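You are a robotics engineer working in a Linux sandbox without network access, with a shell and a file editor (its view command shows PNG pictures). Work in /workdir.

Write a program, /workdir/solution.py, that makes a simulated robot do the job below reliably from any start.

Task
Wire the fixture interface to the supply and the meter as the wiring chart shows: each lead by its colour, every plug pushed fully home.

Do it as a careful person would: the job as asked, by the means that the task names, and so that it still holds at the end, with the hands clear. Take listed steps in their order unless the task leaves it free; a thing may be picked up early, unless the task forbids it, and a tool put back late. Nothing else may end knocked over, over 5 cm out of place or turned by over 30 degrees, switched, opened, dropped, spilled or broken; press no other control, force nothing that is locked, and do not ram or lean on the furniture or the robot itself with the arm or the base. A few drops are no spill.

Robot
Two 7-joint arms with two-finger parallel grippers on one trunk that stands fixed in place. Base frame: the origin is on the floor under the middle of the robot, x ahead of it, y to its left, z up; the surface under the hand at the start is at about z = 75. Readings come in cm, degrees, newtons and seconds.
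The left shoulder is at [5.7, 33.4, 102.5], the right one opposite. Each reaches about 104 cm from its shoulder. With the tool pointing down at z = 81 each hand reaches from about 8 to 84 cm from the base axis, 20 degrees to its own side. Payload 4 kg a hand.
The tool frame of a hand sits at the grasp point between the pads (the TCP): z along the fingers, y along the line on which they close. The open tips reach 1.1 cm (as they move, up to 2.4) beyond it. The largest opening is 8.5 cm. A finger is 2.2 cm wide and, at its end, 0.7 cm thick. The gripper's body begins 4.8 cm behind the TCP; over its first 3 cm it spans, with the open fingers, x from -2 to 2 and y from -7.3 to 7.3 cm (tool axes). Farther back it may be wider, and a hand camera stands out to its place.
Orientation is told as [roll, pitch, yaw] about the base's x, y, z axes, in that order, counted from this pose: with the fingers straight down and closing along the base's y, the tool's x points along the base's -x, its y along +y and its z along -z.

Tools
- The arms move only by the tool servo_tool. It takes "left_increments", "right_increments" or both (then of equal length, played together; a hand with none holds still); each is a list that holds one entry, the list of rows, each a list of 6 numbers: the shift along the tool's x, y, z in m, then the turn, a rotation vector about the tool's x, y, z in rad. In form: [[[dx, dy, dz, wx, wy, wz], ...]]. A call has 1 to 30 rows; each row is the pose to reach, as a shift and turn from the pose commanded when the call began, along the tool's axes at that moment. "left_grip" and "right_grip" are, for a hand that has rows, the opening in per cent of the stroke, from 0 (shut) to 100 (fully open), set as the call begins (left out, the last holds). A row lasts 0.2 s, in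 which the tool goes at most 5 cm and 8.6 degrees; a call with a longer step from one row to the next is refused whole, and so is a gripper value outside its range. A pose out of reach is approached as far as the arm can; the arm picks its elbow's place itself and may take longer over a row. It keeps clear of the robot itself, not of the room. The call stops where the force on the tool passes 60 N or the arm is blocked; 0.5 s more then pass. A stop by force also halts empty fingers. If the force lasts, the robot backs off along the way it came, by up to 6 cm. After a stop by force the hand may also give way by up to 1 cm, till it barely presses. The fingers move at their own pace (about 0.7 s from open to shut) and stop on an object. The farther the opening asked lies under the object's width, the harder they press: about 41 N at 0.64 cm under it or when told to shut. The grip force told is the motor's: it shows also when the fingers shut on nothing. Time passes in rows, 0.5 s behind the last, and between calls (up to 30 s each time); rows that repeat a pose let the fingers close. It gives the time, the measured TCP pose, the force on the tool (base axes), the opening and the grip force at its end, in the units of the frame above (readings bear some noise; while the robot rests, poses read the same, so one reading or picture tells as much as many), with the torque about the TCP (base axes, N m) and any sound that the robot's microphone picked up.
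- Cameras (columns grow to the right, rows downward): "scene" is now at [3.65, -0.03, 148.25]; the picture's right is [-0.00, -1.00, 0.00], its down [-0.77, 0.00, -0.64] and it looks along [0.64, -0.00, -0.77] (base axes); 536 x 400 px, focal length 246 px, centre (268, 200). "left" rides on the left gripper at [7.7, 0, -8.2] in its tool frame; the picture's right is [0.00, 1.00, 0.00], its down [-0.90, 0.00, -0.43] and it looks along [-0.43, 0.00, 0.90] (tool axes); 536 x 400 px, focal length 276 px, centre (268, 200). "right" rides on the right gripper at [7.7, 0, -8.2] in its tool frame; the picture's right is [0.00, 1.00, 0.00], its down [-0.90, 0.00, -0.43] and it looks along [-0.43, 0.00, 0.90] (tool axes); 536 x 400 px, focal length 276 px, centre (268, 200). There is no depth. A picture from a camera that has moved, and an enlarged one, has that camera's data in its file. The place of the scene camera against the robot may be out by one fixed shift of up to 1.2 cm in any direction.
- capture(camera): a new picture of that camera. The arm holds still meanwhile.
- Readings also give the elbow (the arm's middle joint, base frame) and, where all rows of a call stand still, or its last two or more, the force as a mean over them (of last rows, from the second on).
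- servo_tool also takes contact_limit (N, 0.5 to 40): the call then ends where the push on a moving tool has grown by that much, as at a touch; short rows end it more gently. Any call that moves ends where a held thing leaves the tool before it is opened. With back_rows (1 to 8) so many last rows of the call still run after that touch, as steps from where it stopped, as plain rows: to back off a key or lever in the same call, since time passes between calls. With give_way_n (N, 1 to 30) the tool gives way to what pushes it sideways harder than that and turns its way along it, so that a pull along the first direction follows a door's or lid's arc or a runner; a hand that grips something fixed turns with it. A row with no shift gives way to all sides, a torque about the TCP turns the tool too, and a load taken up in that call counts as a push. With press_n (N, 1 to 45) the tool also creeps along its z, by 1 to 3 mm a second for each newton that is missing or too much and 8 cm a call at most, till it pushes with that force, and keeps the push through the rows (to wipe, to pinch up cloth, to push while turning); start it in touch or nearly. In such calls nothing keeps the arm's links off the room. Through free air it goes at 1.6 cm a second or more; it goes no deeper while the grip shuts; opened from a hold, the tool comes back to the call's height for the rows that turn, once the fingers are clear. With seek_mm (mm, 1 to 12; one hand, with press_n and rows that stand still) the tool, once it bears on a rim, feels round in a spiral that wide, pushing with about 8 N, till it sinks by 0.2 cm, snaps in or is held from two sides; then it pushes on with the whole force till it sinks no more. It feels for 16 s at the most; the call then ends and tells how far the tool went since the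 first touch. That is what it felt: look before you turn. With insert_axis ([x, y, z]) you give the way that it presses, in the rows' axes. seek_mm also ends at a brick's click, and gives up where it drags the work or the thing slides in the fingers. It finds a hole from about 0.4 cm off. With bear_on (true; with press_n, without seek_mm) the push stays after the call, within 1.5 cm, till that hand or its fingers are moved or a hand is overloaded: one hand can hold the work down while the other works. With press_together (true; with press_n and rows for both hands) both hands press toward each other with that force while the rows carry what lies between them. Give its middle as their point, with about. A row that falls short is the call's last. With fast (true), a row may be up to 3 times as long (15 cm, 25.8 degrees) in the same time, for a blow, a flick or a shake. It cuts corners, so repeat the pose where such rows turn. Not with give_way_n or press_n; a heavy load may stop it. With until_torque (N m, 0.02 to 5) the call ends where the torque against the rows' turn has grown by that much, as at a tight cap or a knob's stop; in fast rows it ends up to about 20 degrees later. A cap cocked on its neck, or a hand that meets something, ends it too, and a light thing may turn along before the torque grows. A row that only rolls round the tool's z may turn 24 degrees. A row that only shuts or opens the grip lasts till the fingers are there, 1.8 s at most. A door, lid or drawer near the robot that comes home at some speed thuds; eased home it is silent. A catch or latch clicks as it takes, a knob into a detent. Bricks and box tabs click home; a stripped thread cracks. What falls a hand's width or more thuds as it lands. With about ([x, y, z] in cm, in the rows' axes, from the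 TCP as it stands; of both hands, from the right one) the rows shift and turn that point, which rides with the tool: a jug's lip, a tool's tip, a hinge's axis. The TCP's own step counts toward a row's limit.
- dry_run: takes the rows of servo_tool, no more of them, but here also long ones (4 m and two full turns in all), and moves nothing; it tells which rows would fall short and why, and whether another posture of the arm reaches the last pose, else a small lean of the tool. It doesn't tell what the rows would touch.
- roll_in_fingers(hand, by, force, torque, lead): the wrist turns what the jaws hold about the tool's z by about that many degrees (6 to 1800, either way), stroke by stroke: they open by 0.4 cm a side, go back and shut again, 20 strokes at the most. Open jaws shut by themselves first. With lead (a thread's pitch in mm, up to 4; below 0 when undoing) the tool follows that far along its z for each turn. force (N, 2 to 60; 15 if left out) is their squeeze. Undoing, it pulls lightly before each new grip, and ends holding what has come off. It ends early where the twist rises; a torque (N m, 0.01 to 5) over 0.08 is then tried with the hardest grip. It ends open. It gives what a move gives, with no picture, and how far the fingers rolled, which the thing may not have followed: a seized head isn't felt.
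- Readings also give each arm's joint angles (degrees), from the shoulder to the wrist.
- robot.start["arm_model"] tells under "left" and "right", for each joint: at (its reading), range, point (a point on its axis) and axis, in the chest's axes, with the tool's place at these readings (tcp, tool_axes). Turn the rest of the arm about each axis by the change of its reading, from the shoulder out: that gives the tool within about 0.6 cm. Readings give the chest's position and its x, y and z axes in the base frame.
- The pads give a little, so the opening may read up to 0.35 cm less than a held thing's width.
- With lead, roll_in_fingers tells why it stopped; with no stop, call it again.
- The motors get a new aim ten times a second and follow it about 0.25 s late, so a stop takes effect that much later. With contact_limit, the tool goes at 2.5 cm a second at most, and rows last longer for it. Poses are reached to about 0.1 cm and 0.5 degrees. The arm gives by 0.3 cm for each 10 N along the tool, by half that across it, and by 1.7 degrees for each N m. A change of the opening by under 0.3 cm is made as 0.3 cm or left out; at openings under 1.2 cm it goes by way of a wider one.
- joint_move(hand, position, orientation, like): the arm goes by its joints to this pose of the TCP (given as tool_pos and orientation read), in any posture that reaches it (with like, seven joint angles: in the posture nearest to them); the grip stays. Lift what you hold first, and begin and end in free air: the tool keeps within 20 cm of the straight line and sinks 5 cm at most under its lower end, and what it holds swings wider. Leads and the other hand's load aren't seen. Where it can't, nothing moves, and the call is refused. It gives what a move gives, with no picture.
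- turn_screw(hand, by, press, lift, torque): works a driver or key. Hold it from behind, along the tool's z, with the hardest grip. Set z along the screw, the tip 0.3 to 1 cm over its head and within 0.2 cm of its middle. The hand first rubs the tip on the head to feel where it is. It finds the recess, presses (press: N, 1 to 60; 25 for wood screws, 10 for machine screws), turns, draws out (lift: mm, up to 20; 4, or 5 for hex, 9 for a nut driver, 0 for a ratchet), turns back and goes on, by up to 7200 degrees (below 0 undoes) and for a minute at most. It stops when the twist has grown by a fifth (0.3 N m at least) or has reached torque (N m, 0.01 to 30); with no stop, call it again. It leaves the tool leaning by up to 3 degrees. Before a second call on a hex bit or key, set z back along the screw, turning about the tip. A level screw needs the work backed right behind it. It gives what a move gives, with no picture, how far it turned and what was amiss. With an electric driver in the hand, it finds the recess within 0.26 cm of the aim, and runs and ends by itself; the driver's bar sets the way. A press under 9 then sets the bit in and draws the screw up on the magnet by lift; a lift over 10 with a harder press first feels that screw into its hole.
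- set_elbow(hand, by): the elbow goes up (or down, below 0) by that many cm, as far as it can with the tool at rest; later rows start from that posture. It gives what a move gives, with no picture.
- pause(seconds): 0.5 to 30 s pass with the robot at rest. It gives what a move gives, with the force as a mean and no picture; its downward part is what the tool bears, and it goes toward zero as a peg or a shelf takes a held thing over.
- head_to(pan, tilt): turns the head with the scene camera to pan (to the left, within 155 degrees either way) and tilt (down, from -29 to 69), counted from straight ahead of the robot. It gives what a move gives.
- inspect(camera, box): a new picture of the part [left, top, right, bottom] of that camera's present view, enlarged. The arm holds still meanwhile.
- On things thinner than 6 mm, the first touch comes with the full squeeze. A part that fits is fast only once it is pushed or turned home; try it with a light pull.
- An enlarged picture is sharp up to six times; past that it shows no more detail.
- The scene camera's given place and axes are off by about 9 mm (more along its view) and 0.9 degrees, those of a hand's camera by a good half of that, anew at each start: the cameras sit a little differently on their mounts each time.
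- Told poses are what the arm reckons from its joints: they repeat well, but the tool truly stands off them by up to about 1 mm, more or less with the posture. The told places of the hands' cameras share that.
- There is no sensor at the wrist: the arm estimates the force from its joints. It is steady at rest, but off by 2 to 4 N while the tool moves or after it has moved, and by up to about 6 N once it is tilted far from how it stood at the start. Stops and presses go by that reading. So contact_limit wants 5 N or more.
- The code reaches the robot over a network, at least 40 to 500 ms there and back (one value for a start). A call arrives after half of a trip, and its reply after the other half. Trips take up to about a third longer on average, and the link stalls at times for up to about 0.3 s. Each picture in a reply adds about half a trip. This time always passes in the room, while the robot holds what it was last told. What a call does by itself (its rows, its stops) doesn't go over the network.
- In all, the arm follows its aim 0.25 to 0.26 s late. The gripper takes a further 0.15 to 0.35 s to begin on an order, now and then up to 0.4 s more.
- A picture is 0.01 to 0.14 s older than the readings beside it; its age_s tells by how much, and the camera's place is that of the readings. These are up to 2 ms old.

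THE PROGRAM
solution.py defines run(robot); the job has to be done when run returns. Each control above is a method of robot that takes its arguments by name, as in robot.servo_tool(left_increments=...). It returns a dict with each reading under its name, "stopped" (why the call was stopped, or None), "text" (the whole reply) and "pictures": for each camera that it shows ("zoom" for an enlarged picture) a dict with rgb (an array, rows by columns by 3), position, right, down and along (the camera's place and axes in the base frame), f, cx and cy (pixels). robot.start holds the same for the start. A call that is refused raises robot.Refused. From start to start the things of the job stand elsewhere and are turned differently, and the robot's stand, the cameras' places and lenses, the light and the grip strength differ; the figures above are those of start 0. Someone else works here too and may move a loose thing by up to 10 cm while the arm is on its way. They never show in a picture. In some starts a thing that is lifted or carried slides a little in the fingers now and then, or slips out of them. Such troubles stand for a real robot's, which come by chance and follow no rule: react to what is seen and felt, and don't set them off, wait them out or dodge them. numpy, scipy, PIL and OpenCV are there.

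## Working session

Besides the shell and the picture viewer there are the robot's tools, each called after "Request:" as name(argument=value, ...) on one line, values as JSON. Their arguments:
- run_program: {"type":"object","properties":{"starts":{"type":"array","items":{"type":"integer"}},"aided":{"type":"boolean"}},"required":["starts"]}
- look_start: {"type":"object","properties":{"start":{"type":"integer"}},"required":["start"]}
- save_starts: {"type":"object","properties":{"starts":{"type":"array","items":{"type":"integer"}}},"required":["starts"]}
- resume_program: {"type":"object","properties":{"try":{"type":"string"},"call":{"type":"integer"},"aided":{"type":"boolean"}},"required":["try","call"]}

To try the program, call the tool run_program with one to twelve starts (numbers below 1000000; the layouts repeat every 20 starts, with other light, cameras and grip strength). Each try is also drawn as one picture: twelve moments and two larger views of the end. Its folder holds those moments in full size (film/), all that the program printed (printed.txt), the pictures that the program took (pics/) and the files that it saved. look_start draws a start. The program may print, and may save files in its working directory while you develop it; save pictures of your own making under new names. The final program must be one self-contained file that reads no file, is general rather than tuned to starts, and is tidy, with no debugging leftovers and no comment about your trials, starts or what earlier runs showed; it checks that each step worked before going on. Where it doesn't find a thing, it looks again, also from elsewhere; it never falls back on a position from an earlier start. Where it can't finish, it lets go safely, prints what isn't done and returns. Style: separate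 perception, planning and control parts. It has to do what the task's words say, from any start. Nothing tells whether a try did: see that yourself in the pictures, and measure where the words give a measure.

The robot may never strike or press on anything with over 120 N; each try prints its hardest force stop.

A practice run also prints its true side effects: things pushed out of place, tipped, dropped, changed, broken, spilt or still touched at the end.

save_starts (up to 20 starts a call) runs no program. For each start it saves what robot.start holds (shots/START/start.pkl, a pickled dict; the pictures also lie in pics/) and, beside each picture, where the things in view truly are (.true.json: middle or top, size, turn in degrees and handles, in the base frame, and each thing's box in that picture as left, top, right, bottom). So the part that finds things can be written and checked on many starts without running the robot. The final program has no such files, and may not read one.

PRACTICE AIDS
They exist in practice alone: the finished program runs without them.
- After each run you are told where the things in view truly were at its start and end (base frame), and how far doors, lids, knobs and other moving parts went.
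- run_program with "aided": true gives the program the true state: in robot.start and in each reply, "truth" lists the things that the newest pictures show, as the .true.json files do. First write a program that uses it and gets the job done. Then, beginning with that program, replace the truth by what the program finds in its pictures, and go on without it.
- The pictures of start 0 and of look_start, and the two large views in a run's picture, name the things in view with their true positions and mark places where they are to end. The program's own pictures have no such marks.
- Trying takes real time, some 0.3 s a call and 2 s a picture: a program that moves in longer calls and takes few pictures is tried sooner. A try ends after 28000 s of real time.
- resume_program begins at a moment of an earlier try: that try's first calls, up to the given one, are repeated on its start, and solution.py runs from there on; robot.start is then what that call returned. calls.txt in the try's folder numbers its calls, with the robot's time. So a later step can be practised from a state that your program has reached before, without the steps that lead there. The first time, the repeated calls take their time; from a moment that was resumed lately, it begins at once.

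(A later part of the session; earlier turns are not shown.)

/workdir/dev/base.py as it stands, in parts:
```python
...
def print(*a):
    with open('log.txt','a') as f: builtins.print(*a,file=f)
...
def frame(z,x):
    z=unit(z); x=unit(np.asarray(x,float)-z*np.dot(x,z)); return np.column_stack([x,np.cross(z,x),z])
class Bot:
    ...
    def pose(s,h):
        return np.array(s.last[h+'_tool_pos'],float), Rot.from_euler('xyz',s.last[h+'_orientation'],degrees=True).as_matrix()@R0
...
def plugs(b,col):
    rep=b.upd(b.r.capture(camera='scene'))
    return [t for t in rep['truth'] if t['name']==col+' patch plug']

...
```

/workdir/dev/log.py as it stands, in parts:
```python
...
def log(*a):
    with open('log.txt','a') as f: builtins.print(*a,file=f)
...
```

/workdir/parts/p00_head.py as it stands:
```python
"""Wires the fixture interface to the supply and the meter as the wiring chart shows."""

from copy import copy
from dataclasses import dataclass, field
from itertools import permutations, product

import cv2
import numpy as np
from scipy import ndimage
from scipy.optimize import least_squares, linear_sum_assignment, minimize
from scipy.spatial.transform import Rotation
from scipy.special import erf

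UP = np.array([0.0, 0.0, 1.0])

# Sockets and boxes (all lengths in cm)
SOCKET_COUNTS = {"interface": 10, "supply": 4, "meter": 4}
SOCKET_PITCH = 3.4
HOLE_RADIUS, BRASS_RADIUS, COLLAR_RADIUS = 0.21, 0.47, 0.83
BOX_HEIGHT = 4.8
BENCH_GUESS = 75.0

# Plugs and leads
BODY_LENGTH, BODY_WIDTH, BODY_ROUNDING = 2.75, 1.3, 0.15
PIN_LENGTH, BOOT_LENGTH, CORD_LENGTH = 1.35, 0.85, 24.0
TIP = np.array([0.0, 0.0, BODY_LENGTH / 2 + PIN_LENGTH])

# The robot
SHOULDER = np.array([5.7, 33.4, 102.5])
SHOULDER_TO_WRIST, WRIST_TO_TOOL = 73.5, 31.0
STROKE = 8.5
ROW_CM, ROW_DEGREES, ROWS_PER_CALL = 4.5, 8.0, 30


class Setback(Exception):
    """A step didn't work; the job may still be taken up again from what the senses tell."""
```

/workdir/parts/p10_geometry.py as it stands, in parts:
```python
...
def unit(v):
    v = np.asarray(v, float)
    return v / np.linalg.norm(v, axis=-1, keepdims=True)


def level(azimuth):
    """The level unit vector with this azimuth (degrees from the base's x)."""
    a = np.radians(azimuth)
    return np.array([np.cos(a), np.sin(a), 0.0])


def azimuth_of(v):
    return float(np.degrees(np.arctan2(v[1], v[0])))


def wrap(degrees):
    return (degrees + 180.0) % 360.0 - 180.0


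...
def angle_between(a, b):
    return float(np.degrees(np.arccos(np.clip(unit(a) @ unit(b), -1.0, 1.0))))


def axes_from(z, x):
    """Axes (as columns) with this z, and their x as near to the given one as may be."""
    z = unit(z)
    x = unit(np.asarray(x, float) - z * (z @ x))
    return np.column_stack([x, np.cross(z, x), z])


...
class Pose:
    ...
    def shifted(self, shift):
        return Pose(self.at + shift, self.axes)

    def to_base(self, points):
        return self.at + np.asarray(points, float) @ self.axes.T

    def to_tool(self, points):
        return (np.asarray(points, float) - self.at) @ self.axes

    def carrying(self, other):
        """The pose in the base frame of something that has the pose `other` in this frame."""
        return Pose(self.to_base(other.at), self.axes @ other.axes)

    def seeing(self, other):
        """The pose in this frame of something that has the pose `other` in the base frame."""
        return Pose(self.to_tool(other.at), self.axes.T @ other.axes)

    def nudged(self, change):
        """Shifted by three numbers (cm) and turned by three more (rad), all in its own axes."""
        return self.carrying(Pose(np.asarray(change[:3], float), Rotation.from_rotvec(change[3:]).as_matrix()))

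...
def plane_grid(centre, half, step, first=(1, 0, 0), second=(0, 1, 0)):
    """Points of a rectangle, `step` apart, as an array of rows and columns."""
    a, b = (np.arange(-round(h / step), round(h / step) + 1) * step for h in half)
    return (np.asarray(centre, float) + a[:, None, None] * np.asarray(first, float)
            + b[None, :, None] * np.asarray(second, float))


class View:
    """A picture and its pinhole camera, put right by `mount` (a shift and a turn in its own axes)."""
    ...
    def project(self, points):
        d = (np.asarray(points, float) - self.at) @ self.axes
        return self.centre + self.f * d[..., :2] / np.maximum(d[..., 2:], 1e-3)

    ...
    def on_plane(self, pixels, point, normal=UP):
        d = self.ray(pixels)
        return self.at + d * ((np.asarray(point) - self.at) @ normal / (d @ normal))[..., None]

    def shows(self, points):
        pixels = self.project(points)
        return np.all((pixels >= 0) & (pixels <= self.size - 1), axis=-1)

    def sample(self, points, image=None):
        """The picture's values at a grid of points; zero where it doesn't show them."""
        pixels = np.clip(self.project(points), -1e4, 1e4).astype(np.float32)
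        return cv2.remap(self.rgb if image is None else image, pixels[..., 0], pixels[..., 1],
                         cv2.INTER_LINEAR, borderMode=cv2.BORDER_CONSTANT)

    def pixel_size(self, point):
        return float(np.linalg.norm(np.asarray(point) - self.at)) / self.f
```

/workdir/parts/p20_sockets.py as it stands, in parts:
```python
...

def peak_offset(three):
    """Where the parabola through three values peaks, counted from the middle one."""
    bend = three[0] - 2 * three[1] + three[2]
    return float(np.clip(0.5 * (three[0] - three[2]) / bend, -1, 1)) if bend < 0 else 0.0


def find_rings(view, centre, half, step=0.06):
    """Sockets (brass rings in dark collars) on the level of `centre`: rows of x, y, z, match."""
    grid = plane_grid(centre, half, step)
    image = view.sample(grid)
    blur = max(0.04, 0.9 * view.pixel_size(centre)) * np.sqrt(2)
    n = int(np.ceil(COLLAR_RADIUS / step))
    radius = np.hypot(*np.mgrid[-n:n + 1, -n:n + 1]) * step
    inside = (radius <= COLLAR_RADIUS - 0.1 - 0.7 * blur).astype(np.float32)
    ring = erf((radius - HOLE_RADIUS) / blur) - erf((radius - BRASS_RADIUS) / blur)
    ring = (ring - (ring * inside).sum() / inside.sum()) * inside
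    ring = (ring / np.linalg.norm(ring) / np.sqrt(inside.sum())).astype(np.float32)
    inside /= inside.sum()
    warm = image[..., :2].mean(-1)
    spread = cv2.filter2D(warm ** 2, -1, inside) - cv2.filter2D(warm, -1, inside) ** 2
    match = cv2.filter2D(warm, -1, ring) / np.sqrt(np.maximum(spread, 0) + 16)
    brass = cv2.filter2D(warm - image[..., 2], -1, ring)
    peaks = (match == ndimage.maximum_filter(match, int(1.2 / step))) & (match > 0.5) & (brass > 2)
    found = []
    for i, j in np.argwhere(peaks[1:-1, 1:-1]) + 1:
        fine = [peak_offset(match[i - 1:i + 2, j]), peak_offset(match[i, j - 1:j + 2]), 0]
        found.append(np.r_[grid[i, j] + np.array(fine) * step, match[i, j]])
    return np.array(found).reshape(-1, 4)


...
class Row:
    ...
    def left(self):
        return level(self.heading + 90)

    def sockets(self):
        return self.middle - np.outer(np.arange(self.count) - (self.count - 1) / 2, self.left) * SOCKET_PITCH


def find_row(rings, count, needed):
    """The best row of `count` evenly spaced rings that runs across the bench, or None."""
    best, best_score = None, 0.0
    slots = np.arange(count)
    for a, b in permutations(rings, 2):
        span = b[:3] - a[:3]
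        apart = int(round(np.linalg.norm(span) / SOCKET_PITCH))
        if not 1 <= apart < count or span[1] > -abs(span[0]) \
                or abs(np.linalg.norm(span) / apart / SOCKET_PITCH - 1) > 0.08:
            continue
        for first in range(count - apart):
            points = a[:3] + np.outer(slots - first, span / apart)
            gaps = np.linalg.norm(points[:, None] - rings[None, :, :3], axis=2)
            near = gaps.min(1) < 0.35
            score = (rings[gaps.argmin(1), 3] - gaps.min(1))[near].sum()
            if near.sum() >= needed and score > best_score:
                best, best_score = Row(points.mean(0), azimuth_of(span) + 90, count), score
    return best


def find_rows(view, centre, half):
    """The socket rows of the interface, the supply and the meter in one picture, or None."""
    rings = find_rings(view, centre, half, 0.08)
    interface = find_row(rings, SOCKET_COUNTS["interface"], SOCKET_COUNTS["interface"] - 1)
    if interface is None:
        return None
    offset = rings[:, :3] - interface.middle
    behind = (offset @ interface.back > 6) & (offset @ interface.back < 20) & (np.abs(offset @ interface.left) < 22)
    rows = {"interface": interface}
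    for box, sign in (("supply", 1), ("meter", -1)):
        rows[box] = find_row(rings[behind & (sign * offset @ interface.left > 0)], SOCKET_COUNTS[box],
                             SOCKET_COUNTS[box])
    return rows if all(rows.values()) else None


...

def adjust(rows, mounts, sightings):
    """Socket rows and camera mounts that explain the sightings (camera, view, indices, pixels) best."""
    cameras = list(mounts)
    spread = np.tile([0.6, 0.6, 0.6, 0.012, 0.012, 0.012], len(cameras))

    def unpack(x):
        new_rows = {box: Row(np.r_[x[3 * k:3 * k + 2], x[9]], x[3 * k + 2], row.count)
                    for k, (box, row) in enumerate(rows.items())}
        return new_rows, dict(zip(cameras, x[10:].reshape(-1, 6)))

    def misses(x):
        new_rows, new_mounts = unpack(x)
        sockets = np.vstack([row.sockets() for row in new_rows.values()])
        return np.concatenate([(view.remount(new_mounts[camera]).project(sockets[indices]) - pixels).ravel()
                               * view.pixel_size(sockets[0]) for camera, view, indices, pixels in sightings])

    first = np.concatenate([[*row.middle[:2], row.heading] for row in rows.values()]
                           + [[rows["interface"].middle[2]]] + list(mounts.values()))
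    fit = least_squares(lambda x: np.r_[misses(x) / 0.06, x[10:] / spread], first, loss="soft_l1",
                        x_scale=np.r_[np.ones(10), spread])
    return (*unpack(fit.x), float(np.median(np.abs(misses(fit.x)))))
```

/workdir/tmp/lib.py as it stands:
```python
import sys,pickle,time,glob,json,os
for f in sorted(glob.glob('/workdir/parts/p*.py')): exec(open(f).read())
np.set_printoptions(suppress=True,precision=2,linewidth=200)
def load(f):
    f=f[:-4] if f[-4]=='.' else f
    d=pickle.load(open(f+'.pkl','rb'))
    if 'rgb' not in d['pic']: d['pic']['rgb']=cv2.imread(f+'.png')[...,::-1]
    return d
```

```bash
cd /workdir; cat > parts/p30_plugs.py <<'E'
# ============================================================================
# Perception: plugs. A plug's frame sits in the middle of its body, z along the pin.
# ============================================================================

def ramp(value, none, full):
    return np.clip((value - none) / (full - none), 0.0, 1.0)


def likeness(rgb, colour, grey):
    """How much each pixel looks like a lead of this colour (0 to 1); `grey` is the bench's brightness."""
    hue, saturation, value = np.moveaxis(cv2.cvtColor(rgb.astype(np.float32) / 255, cv2.COLOR_RGB2HSV), -1, 0)
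    if colour == "black":
        return ramp(value / grey, 0.72, 0.5) * ramp(saturation * value, 0.17, 0.1)
    if colour == "white":
        return ramp(value, min(1.02 * grey, 0.8), min(1.2 * grey, 0.92)) * ramp(saturation, 0.24, 0.14)
    middle, spread = HUES[colour]
    return ramp(np.abs(wrap(hue - middle)), 1.4 * spread, 0.8 * spread) * ramp(saturation, 0.2, 0.36) \
        * ramp(value, 0.06, 0.12)


def bench_grey(view):
    """The brightness of the bench, or of what else is plain and grey in a picture."""
    brightest, darkest = view.rgb[::4, ::4].max(-1) / 255, view.rgb[::4, ::4].min(-1) / 255
    plain = brightest[(brightest > 0.33) & (darkest > 0.75 * brightest)]
    return float(np.median(plain)) if plain.size else 0.55


def find_blobs(view, colour, point, most=8):
    """Pixels of the patches of this colour that are about as large as a plug at `point`."""
    scale = min(1.0, 8 * view.pixel_size(point))
    match = cv2.resize(likeness(view.rgb, colour, bench_grey(view)), None, fx=scale, fy=scale,
                       interpolation=cv2.INTER_AREA)
    per_cm = scale / view.pixel_size(point)
    score = cv2.GaussianBlur(match, (0, 0), 0.5 * per_cm) - cv2.GaussianBlur(match, (0, 0), 2.0 * per_cm)
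    peaks = np.argwhere((score == ndimage.maximum_filter(score, int(2 * per_cm))) & (score > 0.3))
    return (peaks[np.argsort(-score[tuple(peaks.T)])[:most], ::-1] + 0.5) / scale - 0.5


@dataclass
class Block:
    pose: Pose
    half: np.ndarray

    def hides(self, eye, points, beyond=False):
        """Which lines of sight to the points cross the block on their way (with `beyond`: anywhere)."""
        start = self.pose.to_tool(eye)
        way = self.pose.to_tool(points) - start
        way = np.where(np.abs(way) < 1e-9, 1e-9, way)
        one, other = (-self.half - start) / way, (self.half - start) / way
        enters, leaves = np.minimum(one, other).max(-1), np.maximum(one, other).min(-1)
        return (enters < leaves) & (beyond | (enters < 1))

    def distance(self, points):
        return np.linalg.norm(np.maximum(np.abs(self.pose.to_tool(points)) - self.half, 0), axis=-1)


def block(pose, middle, half):
    return Block(pose.nudged([*middle, 0, 0, 0]), np.asarray(half, float))


def finger_blocks(tool, width):
    """The two finger tips of a hand, with a small margin."""
    return [block(tool, [0, side * (width / 2 + 0.45), -0.5], [PAD_HALF_WIDTH + 0.1, 0.42, PAD_TIP + 0.6])
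            for side in (1, -1)]


def outline_samples():
    """Balls whose rims can lie on a plug's outline: centre, the line they sit on, their side, radius, part."""
    inner = np.array([BODY_WIDTH, BODY_WIDTH, BODY_LENGTH]) / 2 - BODY_ROUNDING
    x, y, z = axes = np.eye(3)
    samples = []
    for along, first, second in ((0, 1, 2), (1, 2, 0), (2, 0, 1)):
        for a, b, share in product((1, -1), (1, -1), np.linspace(-0.9, 0.9, 12 if along == 2 else 6)):
            sides = a * axes[first], b * axes[second]
            samples.append(((sides[0] + sides[1] + share * axes[along]) * inner, axes[along], sides,
                            BODY_ROUNDING, BODY))
    for side in (x, -x):
        for share in np.linspace(0.2, 0.85, 4):
            samples.append((-z * (BODY_LENGTH / 2 + share * BOOT_LENGTH), z, (side, side),
                            np.interp(share, [0, 1], BOOT_RADII), BOOT))
        for share in np.linspace(0.15, 0.75, 6):
            samples.append((z * (BODY_LENGTH / 2 + share * PIN_LENGTH), z, (side, side), PIN_RADIUS, PIN))
    return [np.array(column) for column in zip(*samples)]


BODY, BOOT, PIN = range(3)
OUTLINE = outline_samples()


def outline(plug, view, hiding):
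    """Points of a plug's outline as the view would show it, their outward normals and their parts."""
    centres, lines, sides, radii, parts = OUTLINE
    normals = unit(np.cross(lines, centres - plug.to_tool(view.at)))
    facing = np.einsum("kij,kj->ki", sides, normals)
    outward = np.where(facing[:, 0] >= 0, 1.0, -1.0)
    normals = (normals * outward[:, None]) @ plug.axes.T
    points = plug.to_base(centres) + normals * radii[:, None]
    body = block(plug, [0, 0, 0], np.array([BODY_WIDTH, BODY_WIDTH, BODY_LENGTH]) / 2)
    ends = [block(plug, [0, 0, TIP[2] / 2], [0.26, 0.26, TIP[2] / 2]), block(plug, [0, 0, -2], [0.4, 0.4, 1])]
    merged = np.where(parts == BODY, np.any([end.hides(view.at, points, True) for end in ends], axis=0),
                      body.hides(view.at, points, True))
    seen = (facing[:, 1] * outward >= 0) & ~merged & view.shows(points)
    for obstacle in hiding:
        seen &= ~obstacle.hides(view.at, points)
    return points[seen], normals[seen], parts[seen]


def find_edges(view, colour, grey, points, normals, parts, reach):
    """For each outline point: how far out along its normal the plug's edge lies, and how clear it is."""
    step = max(0.02, 0.5 * view.pixel_size(points[0]))
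    count = int(np.ceil(2 * reach / step))
    offsets = np.arange(-count - 4, count + 5) * step
    strip = view.sample(points[:, None] + normals[:, None] * offsets[:, None])
    match = likeness(strip, colour, grey)
    if colour == "white":
        match = np.maximum(match, 0.6 * likeness(strip, colour, 0.6 * grey))
    inside, outside = (match[:, :-8] + match[:, 1:-7]) / 2, (match[:, 8:] + match[:, 7:-1]) / 2
    roots = ndimage.gaussian_filter1d(np.sqrt(strip + 8), 0.8, axis=1)
    change = np.linalg.norm(roots[:, 5:-3] - roots[:, 3:-5], axis=-1)
    clear = change / (change + 0.8) * np.where(parts[:, None] == PIN, 0.5, inside * (1 - 0.7 * outside))
    offsets = offsets[4:-4]
    favour = clear * change ** 0.5 * np.exp(-0.5 * (offsets / reach) ** 2)
    best, rows = np.clip(favour.argmax(1), 1, len(offsets) - 2), np.arange(len(points))
    near = best[:, None] + [-1, 0, 1]
    weights = favour[rows[:, None], near] ** 2 + 1e-12
    return (weights * offsets[near]).sum(1) / weights.sum(1), clear[rows, best]


@dataclass
class Sighting:
    """A plug's pose, and the share of its outline that the pictures bear out."""
    pose: Pose
    quality: float


def fit_plug(views, colour, guess, spread, hiding=(), start=None, reaches=(0.4, 0.3, 0.2, 0.15, 0.1, 0.07)):
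    """Fits a plug's outline to the views. `spread` tells how far (cm, degrees; plug's axes) the guess may be off."""
    spread = np.r_[spread[:3], np.radians(spread[3:]), np.full(3 * len(views), VIEW_DISAGREEMENT)]
    greys = [bench_grey(view) for view in views]
    state = np.r_[np.zeros(6) if start is None else start, np.zeros(3 * len(views))]
    quality = 0.0
    for reach in reaches:
        plug = guess.nudged(state[:6])
        slopes, misses, clears = [], [], []
        for k, view in enumerate(views):
            points, normals, parts = outline(plug.shifted(state[6 + 3 * k:9 + 3 * k]), view, hiding)
            if len(points):
                miss, clear = find_edges(view, colour, greys[k], points, normals, parts, reach)
                slope = np.zeros((len(points), len(state)))
                slope[:, :3], slope[:, 3:6] = normals @ guess.axes, np.cross(points - plug.at, normals) @ plug.axes
                slope[:, 6 + 3 * k:9 + 3 * k] = normals
                slopes.append(slope), misses.append(miss), clears.append(clear)
        if not slopes:
            return Sighting(plug, 0.0)
        slope, miss, clear = np.vstack(slopes), np.concatenate(misses), np.concatenate(clears)
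        step = np.zeros(len(state))
        for tolerance in (reach, reach / 2, reach / 3):
            weights = clear / (1 + ((miss - slope @ step) / tolerance) ** 2) / EDGE_NOISE ** 2
            step = np.linalg.solve(slope.T @ (slope * weights[:, None]) + np.diag(spread ** -2),
                                   slope.T @ (weights * miss) - state / spread ** 2)
        state = state + step
        tolerance = max(0.06, max(view.pixel_size(plug.at) for view in views))
        quality = float(np.mean(ramp(clear, 0.05, 0.3) * np.exp(-0.5 * ((miss - slope @ step) / tolerance) ** 2)))
    return Sighting(guess.nudged(state[:6]), quality)


def best_of(sightings):
    return max(sightings, key=lambda sighting: sighting.quality, default=Sighting(None, 0.0))


def find_lying(view, colour, height):
    """The plugs of this colour that lie on a level surface in the view, the clearest first."""
    found = []
    for pixel in find_blobs(view, colour, view.on_plane(view.size / 2, UP * height)):
        point = view.on_plane(pixel, UP * (height + BODY_WIDTH / 2))
        found.append(best_of(fit_plug([view], colour, Pose(point, axes_from(level(azimuth), UP)), LYING_SPREAD)
                             for azimuth in range(0, 360, 30)))
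    return sorted(found, key=lambda sighting: -sighting.quality)


def find_hanging(view, colour, expected):
    """The plug of this colour that hangs pin down near `expected`."""
    found = []
    for pixel, rise, azimuth in product(find_blobs(view, colour, expected, 4), (-3, 0, 3), (0, 30, 60)):
        point = view.on_plane(pixel, expected + UP * rise)
        if np.linalg.norm((point - expected)[:2]) < 10:
            found.append(fit_plug([view], colour, Pose(point, axes_from(-UP, level(azimuth))), HANGING_SPREAD))
    return best_of(found)


def find_held(views, colour, tool, width, hold):
    """The plug in a hand's fingers, which may have slid and turned since it lay at `hold`."""
    roll = np.arccos(np.clip((width + 0.03 - 2 * BODY_ROUNDING) / (BODY_WIDTH - 2 * BODY_ROUNDING) / 2 ** 0.5, 0, 1))
    roll = np.pi / 4 - roll if width > BODY_WIDTH + 0.1 else 0.0
    flat = tool.carrying(Pose(hold.at * [1, 0, 1], axes_from(hold.axes[:, 2] * [1, 0, 1], [1, 0, 0])))
    return best_of(fit_plug(views, colour, flat.nudged([0, 0, 0, 0, 0, sign * roll]), HELD_SPREAD,
                            finger_blocks(tool, width), np.r_[across, 0, along, 0, 0, 0])
                   for sign in ((1, -1) if roll else (0,)) for across, along in product((-0.5, 0, 0.5), repeat=2))


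E
python - <<'E'
s=open('/workdir/parts/p00_head.py').read()
s=s.replace('''TIP = np.array([0.0, 0.0, BODY_LENGTH / 2 + PIN_LENGTH])
''','''PIN_RADIUS, BOOT_RADII = 0.2, (0.42, 0.29)
TIP = np.array([0.0, 0.0, BODY_LENGTH / 2 + PIN_LENGTH])
HUES = {"red": (2, 10), "orange": (26, 10), "yellow": (52, 13), "green": (139, 28), "blue": (219, 18),
        "purple": (267, 20)}
COLOURS = (*HUES, "black", "white")

# How far a guess of a plug's pose may be off: shifts (cm) and turns (degrees) in the plug's axes
LYING_SPREAD = np.array([0.05, 2.0, 2.0, 30.0, 2.0, 2.0])
HANGING_SPREAD = np.array([3.0, 3.0, 3.0, 6.0, 6.0, 30.0])
HELD_SPREAD = np.array([1.0, 0.08, 1.0, 1.0, 10.0, 4.0])
EDGE_NOISE, VIEW_DISAGREEMENT = 0.05, 0.04
''').replace('STROKE = 8.5\n','STROKE, PAD_HALF_WIDTH, PAD_TIP = 8.5, 1.1, 2.4\n')
open('/workdir/parts/p00_head.py','w').write(s)
E
cat >> tmp/lib.py <<'E'
def draw(view,plug,hiding=(),centre=None,half=3.5,size=300,text=''):
    c=view.project(plug.at if centre is None else centre); r=half/view.pixel_size(plug.at); k=size/(2*r)
    M=np.array([[k,0,size/2-k*c[0]],[0,k,size/2-k*c[1]]]); im=cv2.warpAffine(view.rgb,M,(size,size),flags=cv2.INTER_CUBIC).clip(0,255).astype(np.uint8)[...,::-1].copy()
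    p,n,parts=outline(plug,view,hiding)
    for u in view.project(p): cv2.circle(im,tuple(int(round(x*16)) for x in M@np.r_[u,1]),20,(255,0,255) ,-1,cv2.LINE_AA,4)
    cv2.putText(im,text,(2,12),0,0.42,(0,255,255),1); return im
def sheet(ims,cols,out='/workdir/tmp/a.png'):
    ims=ims+[ims[0]*0]*(-len(ims)%cols); cv2.imwrite(out,np.vstack([np.hstack(ims[i:i+cols]) for i in range(0,len(ims),cols)]))
def tool_of(read,h): return Pose(np.array(read[h+'_tool_pos']),Rotation.from_euler('xyz',read[h+'_orientation'],degrees=True).as_matrix()*[-1,1,-1])
E
cat > tmp/f1.py <<'E'
exec(open('tmp/lib.py').read())
ims=[]
for f in sorted(glob.glob('runs/018_start0/*_[c]_*.pkl')):
    d=load(f); col=f.split('/')[-1].split('_')[1]; v=View(d['pic']); t=time.time()
    s=find_lying(v,col,75)[0]; s=fit_plug([v],col,s.pose,np.array([1,1,1,10,10,10.]))
    T=min((t for t in d['truth'] if t['name']==col+' patch plug'),key=lambda t:np.linalg.norm(t['centre']-s.pose.at))
    print(f[-20:],s.pose.at,s.pose.axes[:,2],'%.2f'%s.quality,T['centre'],T['yaw']+90,azimuth_of(s.pose.axes[:,2]),'%.1f'%(time.time()-t)); ims.append(draw(v,s.pose,size=400,half=3))
for col in ('black','red','blue'):
    f=sorted(glob.glob(f'runs/018_start0/*{col}_h_*.pkl'))[0]; d=load(f); v=View(d['pic'])
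    T=min((t for t in d['truth'] if t['name']==col+' patch plug'),key=lambda t:t['centre'][2])
    s=best_of(fit_plug([v],col,Pose(v.on_plane(p,np.array(T['centre']),level(0)),axes_from(-UP,level(a))),HANGING_SPREAD) for p in find_blobs(v,col,np.array(T['centre'])) for a in (0,30,60))
    print(f[-20:],s.pose.at,s.pose.axes[:,2],'%.2f'%s.quality,T['centre'],T['yaw']%90,azimuth_of(s.pose.axes[:,0])%90); ims.append(draw(v,s.pose,size=400,half=3))
sheet(ims,4)
E
python tmp/f1.py
```

```text
010_black_c_left.pkl [58.5  29.25 76.45] [-0.28  0.96  0.08] 0.69 [58.2, 28.9, 75.6] -69.0 106.42018816865607 0.2
59_orange_c_left.pkl [75.95 30.02 75.08] [ 0.07 -1.   -0.03] 0.93 [75.6, 30.3, 75.6] -86.0 -86.18328258165877 0.1
0/108_red_c_left.pkl [47.91 28.89 74.97] [-0.06 -1.   -0.04] 0.93 [47.6, 29.2, 75.6] 267.0 -93.61306446962269 0.1
60_yellow_c_left.pkl [67.89 32.07 75.12] [-0.2  -0.98 -0.04] 0.95 [67.6, 32.4, 75.6] 259.0 -101.25595434850113 0.1
209_blue_c_right.pkl [ 67.77 -21.99  76.71] [-0.12  0.99 -0.07] 0.92 [67.5, -20.8, 75.6] 97.0 97.14392024933754 0.1
28_black_h_right.pkl [53.57 28.71 86.93] [-0.04  0.05 -1.  ] 0.96 [54.8, 28.6, 85.7] 67.0 71.1605252536969
/129_red_h_right.pkl [53.73 28.72 87.28] [-0.01  0.05 -1.  ] 0.92 [54.9, 28.6, 86.1] 68.0 70.99246727165045
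/227_blue_h_left.pkl [ 55.29 -20.76  85.42] [-0.03 -0.05 -1.  ] 0.96 [54.5, -20.5, 85.7] 24.0 20.09998036615317
```

View /workdir/tmp/a.png

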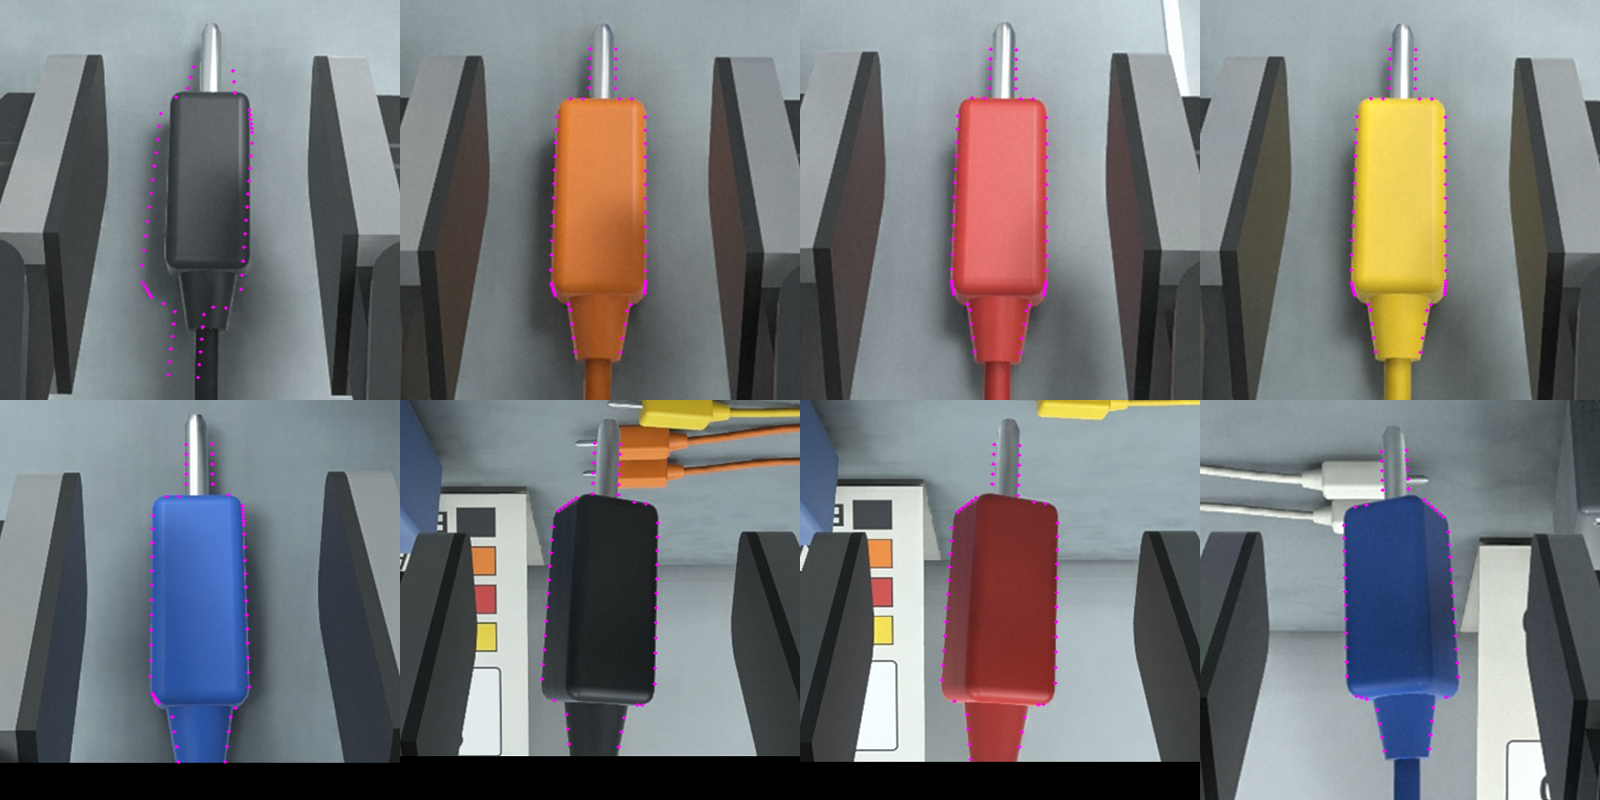

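```bash
cd /workdir; python - <<'E'
s=open('parts/p20_sockets.py').read()
a=s.index('def peak_offset'); 
s=s.replace('''    peaks = (match == ndimage.maximum_filter(match, int(1.2 / step))) & (match > 0.5) & (brass > 2)
    found = []
    for i, j in np.argwhere(peaks[1:-1, 1:-1]) + 1:
        fine = [peak_offset(match[i - 1:i + 2, j]), peak_offset(match[i, j - 1:j + 2]), 0]
        found.append(np.r_[grid[i, j] + np.array(fine) * step, match[i, j]])
    return np.array(found).reshape(-1, 4)
''','''    return peaks_of(match * (brass > 2), 0.7, grid, step)
''')
s=s.replace('''def find_rings(''','''def peaks_of(match, least, grid, step):
    """The peaks of a match over a level grid: rows of x, y, z and the match."""
    peaks = (match == ndimage.maximum_filter(match, int(1.2 / step))) & (match > least)
    found = []
    for i, j in np.argwhere(peaks[1:-1, 1:-1]) + 1:
        fine = [peak_offset(match[i - 1:i + 2, j]), peak_offset(match[i, j - 1:j + 2]), 0]
        found.append(np.r_[grid[i, j] + np.array(fine) * step, match[i, j]])
    return np.array(sorted(found, key=lambda peak: -peak[3])[:60]).reshape(-1, 4)


def find_rings(''')
a=s.index('def find_rows'); b=s.index('def adjust')
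s=s[:a]+'''def find_rows(rings):
    """The row of the interface and, behind it, those of the supply and the meter; or None."""
    interface = find_row(rings, SOCKET_COUNTS["interface"])
    if interface is None:
        return None
    offset = rings[:, :3] - interface.middle
    behind = (offset @ interface.back > 5) & (offset @ interface.back < 20) & (np.abs(offset @ interface.left) < 24)
    rows = {"interface": interface}
    for box, side in INSTRUMENT_SIDES.items():
        rows[box] = find_row(rings[behind & (side * offset @ interface.left > 0)], SOCKET_COUNTS[box])
    return rows if all(rows.values()) else None


def all_sockets(rows):
    return np.vstack([row.sockets() for row in rows.values()])


def match_sockets(view, sockets, slack):
    """Which of the sockets a view shows, its camera being up to `slack` off, and at which pixels."""
    low, high = sockets.min(0), sockets.max(0)
    rings = find_rings(view, (low + high) / 2, (high - low)[:2] / 2 + slack + 2)
    rings = rings[rings[:, 3] > 0.8]
    pixels = view.project(rings[:, :3])
    best, best_score = (np.zeros(0, int), np.zeros((0, 2))), 0.0
    for rise in np.linspace(-0.6, 0.6, 5) * slack:
        offsets = view.on_plane(pixels, low + UP * rise)[:, None, :2] - sockets[None, :, :2]
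        for shift in offsets[np.linalg.norm(offsets, axis=2) < slack]:
            gaps = np.linalg.norm(offsets - shift, axis=2)
            near = gaps.min(1) < 0.7
            score = (1 - gaps.min(1)[near]).sum() - 0.2 * np.linalg.norm(shift)
            if score > best_score:
                best, best_score = (gaps.argmin(1)[near], pixels[near]), score
    return best


'''+s[b:]
s=s.replace("def find_row(rings, count, needed):","def find_row(rings, count):").replace("if near.sum() >= needed and score > best_score:","if near[0] and near[-1] and near.mean() >= 0.75 and score > best_score:")
s=s.replace("        sockets = np.vstack([row.sockets() for row in new_rows.values()])\n","        sockets = all_sockets(new_rows)\n")
open('parts/p20_sockets.py','w').write(s)
s=open('parts/p00_head.py').read()
s=s.replace('SOCKET_PITCH = 3.4\n','INSTRUMENT_SIDES = {"supply": 1, "meter": -1}\nSOCKET_PITCH = 3.4\n')
s=s.replace('BENCH_GUESS = 75.0\n','BENCH_GUESS = 75.0\nCHART_BEHIND, CHART_LEAN, DOT_RADIUS = 9.0, 15.0, 0.6\n')
open('parts/p00_head.py','w').write(s)
s=open('parts/p30_plugs.py').read()
s=s.replace("clear = change / (change + 0.8) *","clear = change ** 2 / (change ** 2 + 0.8) *")
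open('parts/p30_plugs.py','w').write(s)
E
cat > parts/p40_chart.py <<'E'
# ============================================================================
# Perception: the wiring chart
# ============================================================================

@dataclass
class Lead:
    """One line of the chart: the lead's colour, its instrument, and its socket there and on the interface."""
    colour: str
    instrument: str
    instrument_socket: int
    interface_socket: int


def chart_frame(rows):
    """About where the chart's diagram stands: x up the chart, y to its left."""
    interface = rows["interface"]
    foot = np.mean([rows[box].middle for box in INSTRUMENT_SIDES], axis=0) + interface.back * CHART_BEHIND
    upward = UP * np.cos(np.radians(CHART_LEAN)) + interface.back * np.sin(np.radians(CHART_LEAN))
    return Pose(foot - UP * BOX_HEIGHT + upward * 17, axes_from(np.cross(upward, interface.left), upward))


def find_dots(image, grid, step):
    """Discs with a dark outline: rows of x, y, z, match."""
    light = np.log(image.mean(-1) + 10)

    def round_about(radius):
        return np.array([ndimage.shift(light, level(azimuth)[:2] * radius / step, order=1, mode="nearest")
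                         for azimuth in range(0, 360, 20)])

    rim = np.minimum(round_about(DOT_RADIUS - 0.1), round_about(DOT_RADIUS))
    darker = np.percentile(round_about(DOT_RADIUS + 0.25) - rim, 25, axis=0)
    match = np.minimum(darker, 0.3 + 0.1 * darker) - round_about(DOT_RADIUS - 0.3).std(0)
    return peaks_of(cv2.GaussianBlur(match, (0, 0), 0.7) + 0.5, 0.52, grid, step)


def read_chart(view, frame, step=0.08):
    """The leads that the chart's diagram shows, from the colours of the dots at their two ends; or None."""
    grid = plane_grid([0, 0, 0], (11, 24), step)
    rows = find_rows(find_dots(view.sample(frame.to_base(grid)), grid, step))
    if rows is None:
        return None
    patch = plane_grid([0, 0, 0], (0.2, 0.2), 0.1).reshape(1, -1, 3)
    dots = {box: np.median(view.sample(frame.to_base(row.sockets()[:, None] + patch)), axis=1)[None]
            for box, row in rows.items()}
    paper = np.percentile(view.sample(frame.to_base(grid)).max(-1), 70) / 255

    def places(rgb):
        """For each colour the dot that has it, or None if a colour is missing."""
        match = np.vstack([likeness(rgb, colour, 0.6 * paper) for colour in COLOURS])
        match[COLOURS.index("white")] *= ramp(rgb.max(-1)[0] / 255, 0.6 * paper, 0.95 * paper)
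        chosen = linear_sum_assignment(match, maximize=True)
        return chosen[1] if match[chosen].min() > 0.4 else None

    ends = [(box, socket) for box in INSTRUMENT_SIDES for socket in range(SOCKET_COUNTS[box])]
    upper, lower = places(np.hstack([dots[box] for box in INSTRUMENT_SIDES])), places(dots["interface"])
    if upper is None or lower is None:
        return None
    return [Lead(colour, *ends[end], int(socket)) for colour, end, socket in zip(COLOURS, upper, lower)]


E
cat > tmp/c.py <<'E'
exec(open('tmp/lib.py').read())
ims=[]
for d in sys.argv[1:]:
    def L(n): return pickle.load(open(f'{d}/{n}.pkl','rb'))['pic']
    v=View(L('s1')); c=v.on_plane([268,200],[0,0,79.8]); t=time.time()
    rows=find_rows(find_rings(v,c,(20,28),0.08))
    S=[('scene',v,*match_sockets(v,all_sockets(rows),1))]; m={c:np.zeros(6) for c in ('scene','left','right')}
    for h in ('left','right'):
        for k in range(8):
            w=View(L(f'{h}{k}'),m[h]); S.append((h,w,*match_sockets(w,all_sockets(rows),3.2 if k==0 else 1.6)))
            rows,m,err=adjust(rows,m,S)
    print([len(s[2]) for s in S],'err %.4f'%err,[(r.middle,round(float(r.heading),2)) for r in rows.values()],time.time()-t)
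    print('   ',[(c,x[:3],np.degrees(x[3:])) for c,x in m.items()]); pickle.dump(m,open(f'tmp/mounts_{d.split("start")[1]}.pkl','wb'))
    v=View(L('s2'),m['scene']); fr=chart_frame(rows); grid=plane_grid([0,0,0],(11,24),0.08); im=v.sample(fr.to_base(grid)); t=time.time()
    dots=find_dots(im,grid,0.08); print(time.time()-t,dots[:,3]); print([(l.colour,l.instrument,l.instrument_socket,l.interface_socket+1) for l in read_chart(v,fr)]); print([(r.middle,r.heading) for r in find_rows(dots).values()])
    im=im.astype(np.uint8)[...,::-1].copy()
    for p in dots: cv2.circle(im,(int((p[1]+24)/.08),int((p[0]+11)/.08)),2,(255,0,255),-1)
    ims.append(im[::-1,::-1])
sheet(ims,2)
E
python tmp/c.py runs/005_start0 runs/005_start11
```

```text
[18, 17, 14, 14, 16, 18, 15, 13, 8, 17, 16, 16, 17, 18, 16, 16, 8] err 0.0158 [(array([59.48,  4.03, 79.82]), -0.3), (array([71.52, 12.97, 79.82]), -0.29), (array([70.73, -6.66, 79.82]), 5.14)] 1.3746867179870605
    [('scene', array([ 0.9 , -0.03, -0.49]), array([-0.62,  0.72, -0.11])), ('left', array([ 0.28,  0.36, -0.84]), array([ 0.36,  0.09, -0.09])), ('right', array([-0.22, -0.32,  1.48]), array([0.03, 0.31, 0.41]))]
0.20006012916564941 [0.85 0.85 0.85 0.84 0.84 0.83 0.83 0.83 0.83 0.83 0.83 0.82 0.82 0.81 0.81 0.81 0.8  0.8  0.79 0.71 0.59 0.57 0.56 0.56 0.53 0.52 0.52]
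[('red', 'supply', 1, 1), ('orange', 'supply', 2, 5), ('yellow', 'supply', 0, 3), ('green', 'meter', 1, 6), ('blue', 'meter', 0, 8), ('purple', 'meter', 3, 7), ('black', 'supply', 3, 2), ('white', 'meter', 2, 10)]
[(array([0.47, 0.45, 0.  ]), -0.005690199470549828), (array([8.58, 9.31, 0.  ]), 0.019170952220747495), (array([ 8.58, -8.6 ,  0.  ]), 0.04450385136598811)]
[18, 18, 17, 16, 17, 18, 18, 18, 12, 18, 13, 12, 14, 17, 15, 12, 7] err 0.0215 [(array([44.5 , -5.98, 79.79]), -0.12), (array([54.7 ,  4.81, 79.79]), -5.07), (array([ 55.34, -16.3 ,  79.79]), 6.2)] 1.2302830219268799
    [('scene', array([-0.32,  0.38,  0.56]), array([-0.32,  0.06,  0.01])), ('left', array([ 0.15, -0.26, -0.42]), array([ 0.3 , -0.3 ,  0.15])), ('right', array([-0.12, -0.55,  0.57]), array([ 0.12,  0.04, -0.23]))]
0.1947495937347412 [0.86 0.85 0.85 0.85 0.84 0.84 0.83 0.83 0.83 0.83 0.82 0.82 0.82 0.82 0.81 0.81 0.8  0.79 0.79 0.55 0.53]
[('red', 'supply', 1, 1), ('orange', 'supply', 2, 5), ('yellow', 'supply', 0, 3), ('green', 'meter', 1, 6), ('blue', 'meter', 0, 8), ('purple', 'meter', 3, 7), ('black', 'supply', 3, 2), ('white', 'meter', 2, 10)]
[(array([ 1.66, -2.33,  0.  ]), 0.8030298767286865), (array([9.65, 6.67, 0.  ]), 0.4278740290948235), (array([  9.86, -10.76,   0.  ]), 0.63190556220529)]
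```

View /workdir/tmp/a.png

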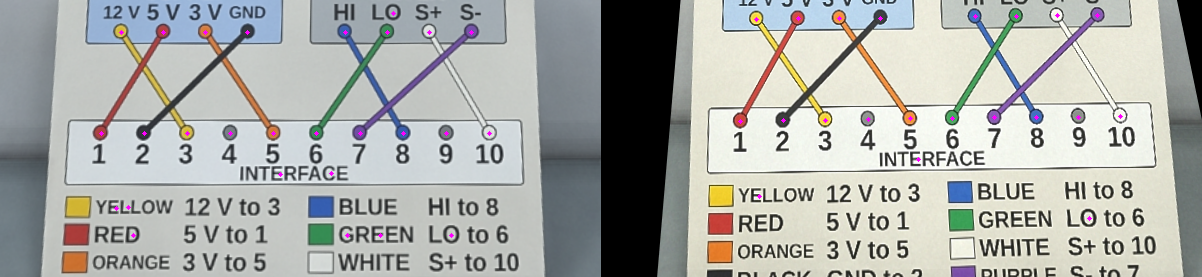

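```bash
cd /workdir; sed -i 's/upward \* 17/upward * 21.5/' parts/p40_chart.py; cat > tmp/f2.py <<'E'
exec(open('tmp/lib.py').read())
M=pickle.load(open('tmp/mounts_0.pkl','rb'))
def V(f): d=load(f); return View(d['pic'],M[d['camera']]),d
sets=[]
for col in ('black','orange','red','yellow','blue'):
    g=lambda t:sorted(glob.glob(f'runs/018_start0/*{col}_{t}_[lr]*.pkl'))
    vs=[V(g('b')[0]),V(g('c')[0])]; d=vs[1][1]; h=tool_of(d['read'],d['camera'])
    T=min((t for t in d['truth'] if t['name']==col+' patch plug'),key=lambda t:np.linalg.norm(t['centre']-h.at))
    sets.append((col,[v for v,_ in vs],Pose(np.array(T['centre'])-level(T['yaw']+90)*0.17,axes_from(level(T['yaw']+90),UP)),np.array([.5,.5,.5,5,5,5]),T))
    vs=[V(g('f')[-1]),V(g('g')[0])]; d=vs[1][1]
    T=min((t for t in d['truth'] if t['name']==col+' patch plug'),key=lambda t:t['centre'][2])
    sets.append((col,[v for v,_ in vs],Pose(np.array(T['centre'])+UP*0.17,axes_from(-UP,level(T['yaw']))),HANGING_SPREAD,T))
def run(show=False):
    global OUTLINE; OUTLINE=outline_samples(); out=[]; ims=[]
    for col,vs,g,sp,T in sets:
        s=fit_plug(vs,col,g,sp)
        e=[]
        for v in vs:
            p,n,parts=outline(s.pose,v,()); miss,cl=find_edges(v,col,bench_grey(v),p,n,parts,0.08); z=np.abs(n@s.pose.axes[:,2])>0.5
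            e.append([np.median(miss[k]) for k in ((parts==0)&~z,(parts==0)&z,parts==1,parts==2)])
            ims.append(draw(v,s.pose,size=320,half=3))
        out.append(np.mean(e,0))
        if show: print(col,'%.2f'%s.quality,s.pose.seeing(Pose(np.array(T['centre']),np.eye(3))).at,'tilt %.1f'%angle_between(s.pose.axes[:,2],-UP),T['tilt'],'yaw %.1f'%((azimuth_of(s.pose.axes[:,1])-T['yaw']+45)%90-45),np.array(e).ravel())
    if show: sheet(ims[:10],5)
    return np.nanmean(out,0)*10
print(run(True))
for BODY_WIDTH,BODY_LENGTH,BODY_ROUNDING in ((1.3,2.75,0.2),(1.3,2.8,0.15),(1.3,2.8,0.2),(1.3,2.7,0.15),(1.3,2.75,0.1)): print(BODY_WIDTH,BODY_LENGTH,BODY_ROUNDING,run())
E
python tmp/f2.py
```

```text
black 0.88 [0.28 0.02 0.15] tilt 92.9 90 yaw 0.2 [-0.   -0.02  0.02 -0.08 -0.01  0.02  0.01 -0.06]
black 0.90 [-0.01  0.07  0.34] tilt 3.8 4 yaw 0.7 [-0.02 -0.02 -0.   -0.07 -0.02 -0.    0.   -0.05]
orange 0.91 [-0.05  0.02  0.27] tilt 88.3 90 yaw -0.2 [ 0.    0.    0.03 -0.07 -0.    0.    0.03 -0.08]
orange 0.90 [0.03 0.06 0.26] tilt 3.5 3 yaw 1.1 [-0.02 -0.02  0.   -0.06 -0.02  0.   -0.   -0.05]
red 0.93 [0.04 0.01 0.32] tilt 88.7 90 yaw -0.5 [-0.   -0.02  0.01 -0.04 -0.    0.02  0.03 -0.03]
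red 0.89 [0.02 0.03 0.3 ] tilt 3.6 3 yaw 1.3 [-0.02 -0.02  0.01 -0.08 -0.02  0.    0.01 -0.05]
yellow 0.94 [-0.09  0.04  0.31] tilt 88.5 90 yaw -0.3 [-0.    0.    0.03 -0.04 -0.    0.    0.02 -0.06]
yellow 0.90 [0.01 0.02 0.28] tilt 3.5 3 yaw -0.0 [-0.02 -0.02 -0.   -0.06 -0.03  0.    0.   -0.05]
blue 0.90 [-0.07  0.09  0.28] tilt 89.5 90 yaw 0.2 [ 0.   -0.    0.02 -0.08 -0.    0.01  0.04 -0.1 ]
blue 0.92 [-0.09 -0.03  0.3 ] tilt 3.0 3 yaw -0.0 [-0.02  0.02 -0.02 -0.02 -0.02 -0.02  0.   -0.03]
[-0.11 -0.03  0.12 -0.58]
1.3 2.75 0.2 [-0.03  0.03  0.1  -0.48]
1.3 2.8 0.15 [-0.09 -0.07  0.09 -0.59]
1.3 2.8 0.2 [-0.03 -0.07  0.06 -0.53]
1.3 2.7 0.15 [-0.1  -0.    0.16 -0.48]
1.3 2.75 0.1 [-0.14 -0.08  0.15 -0.61]
```

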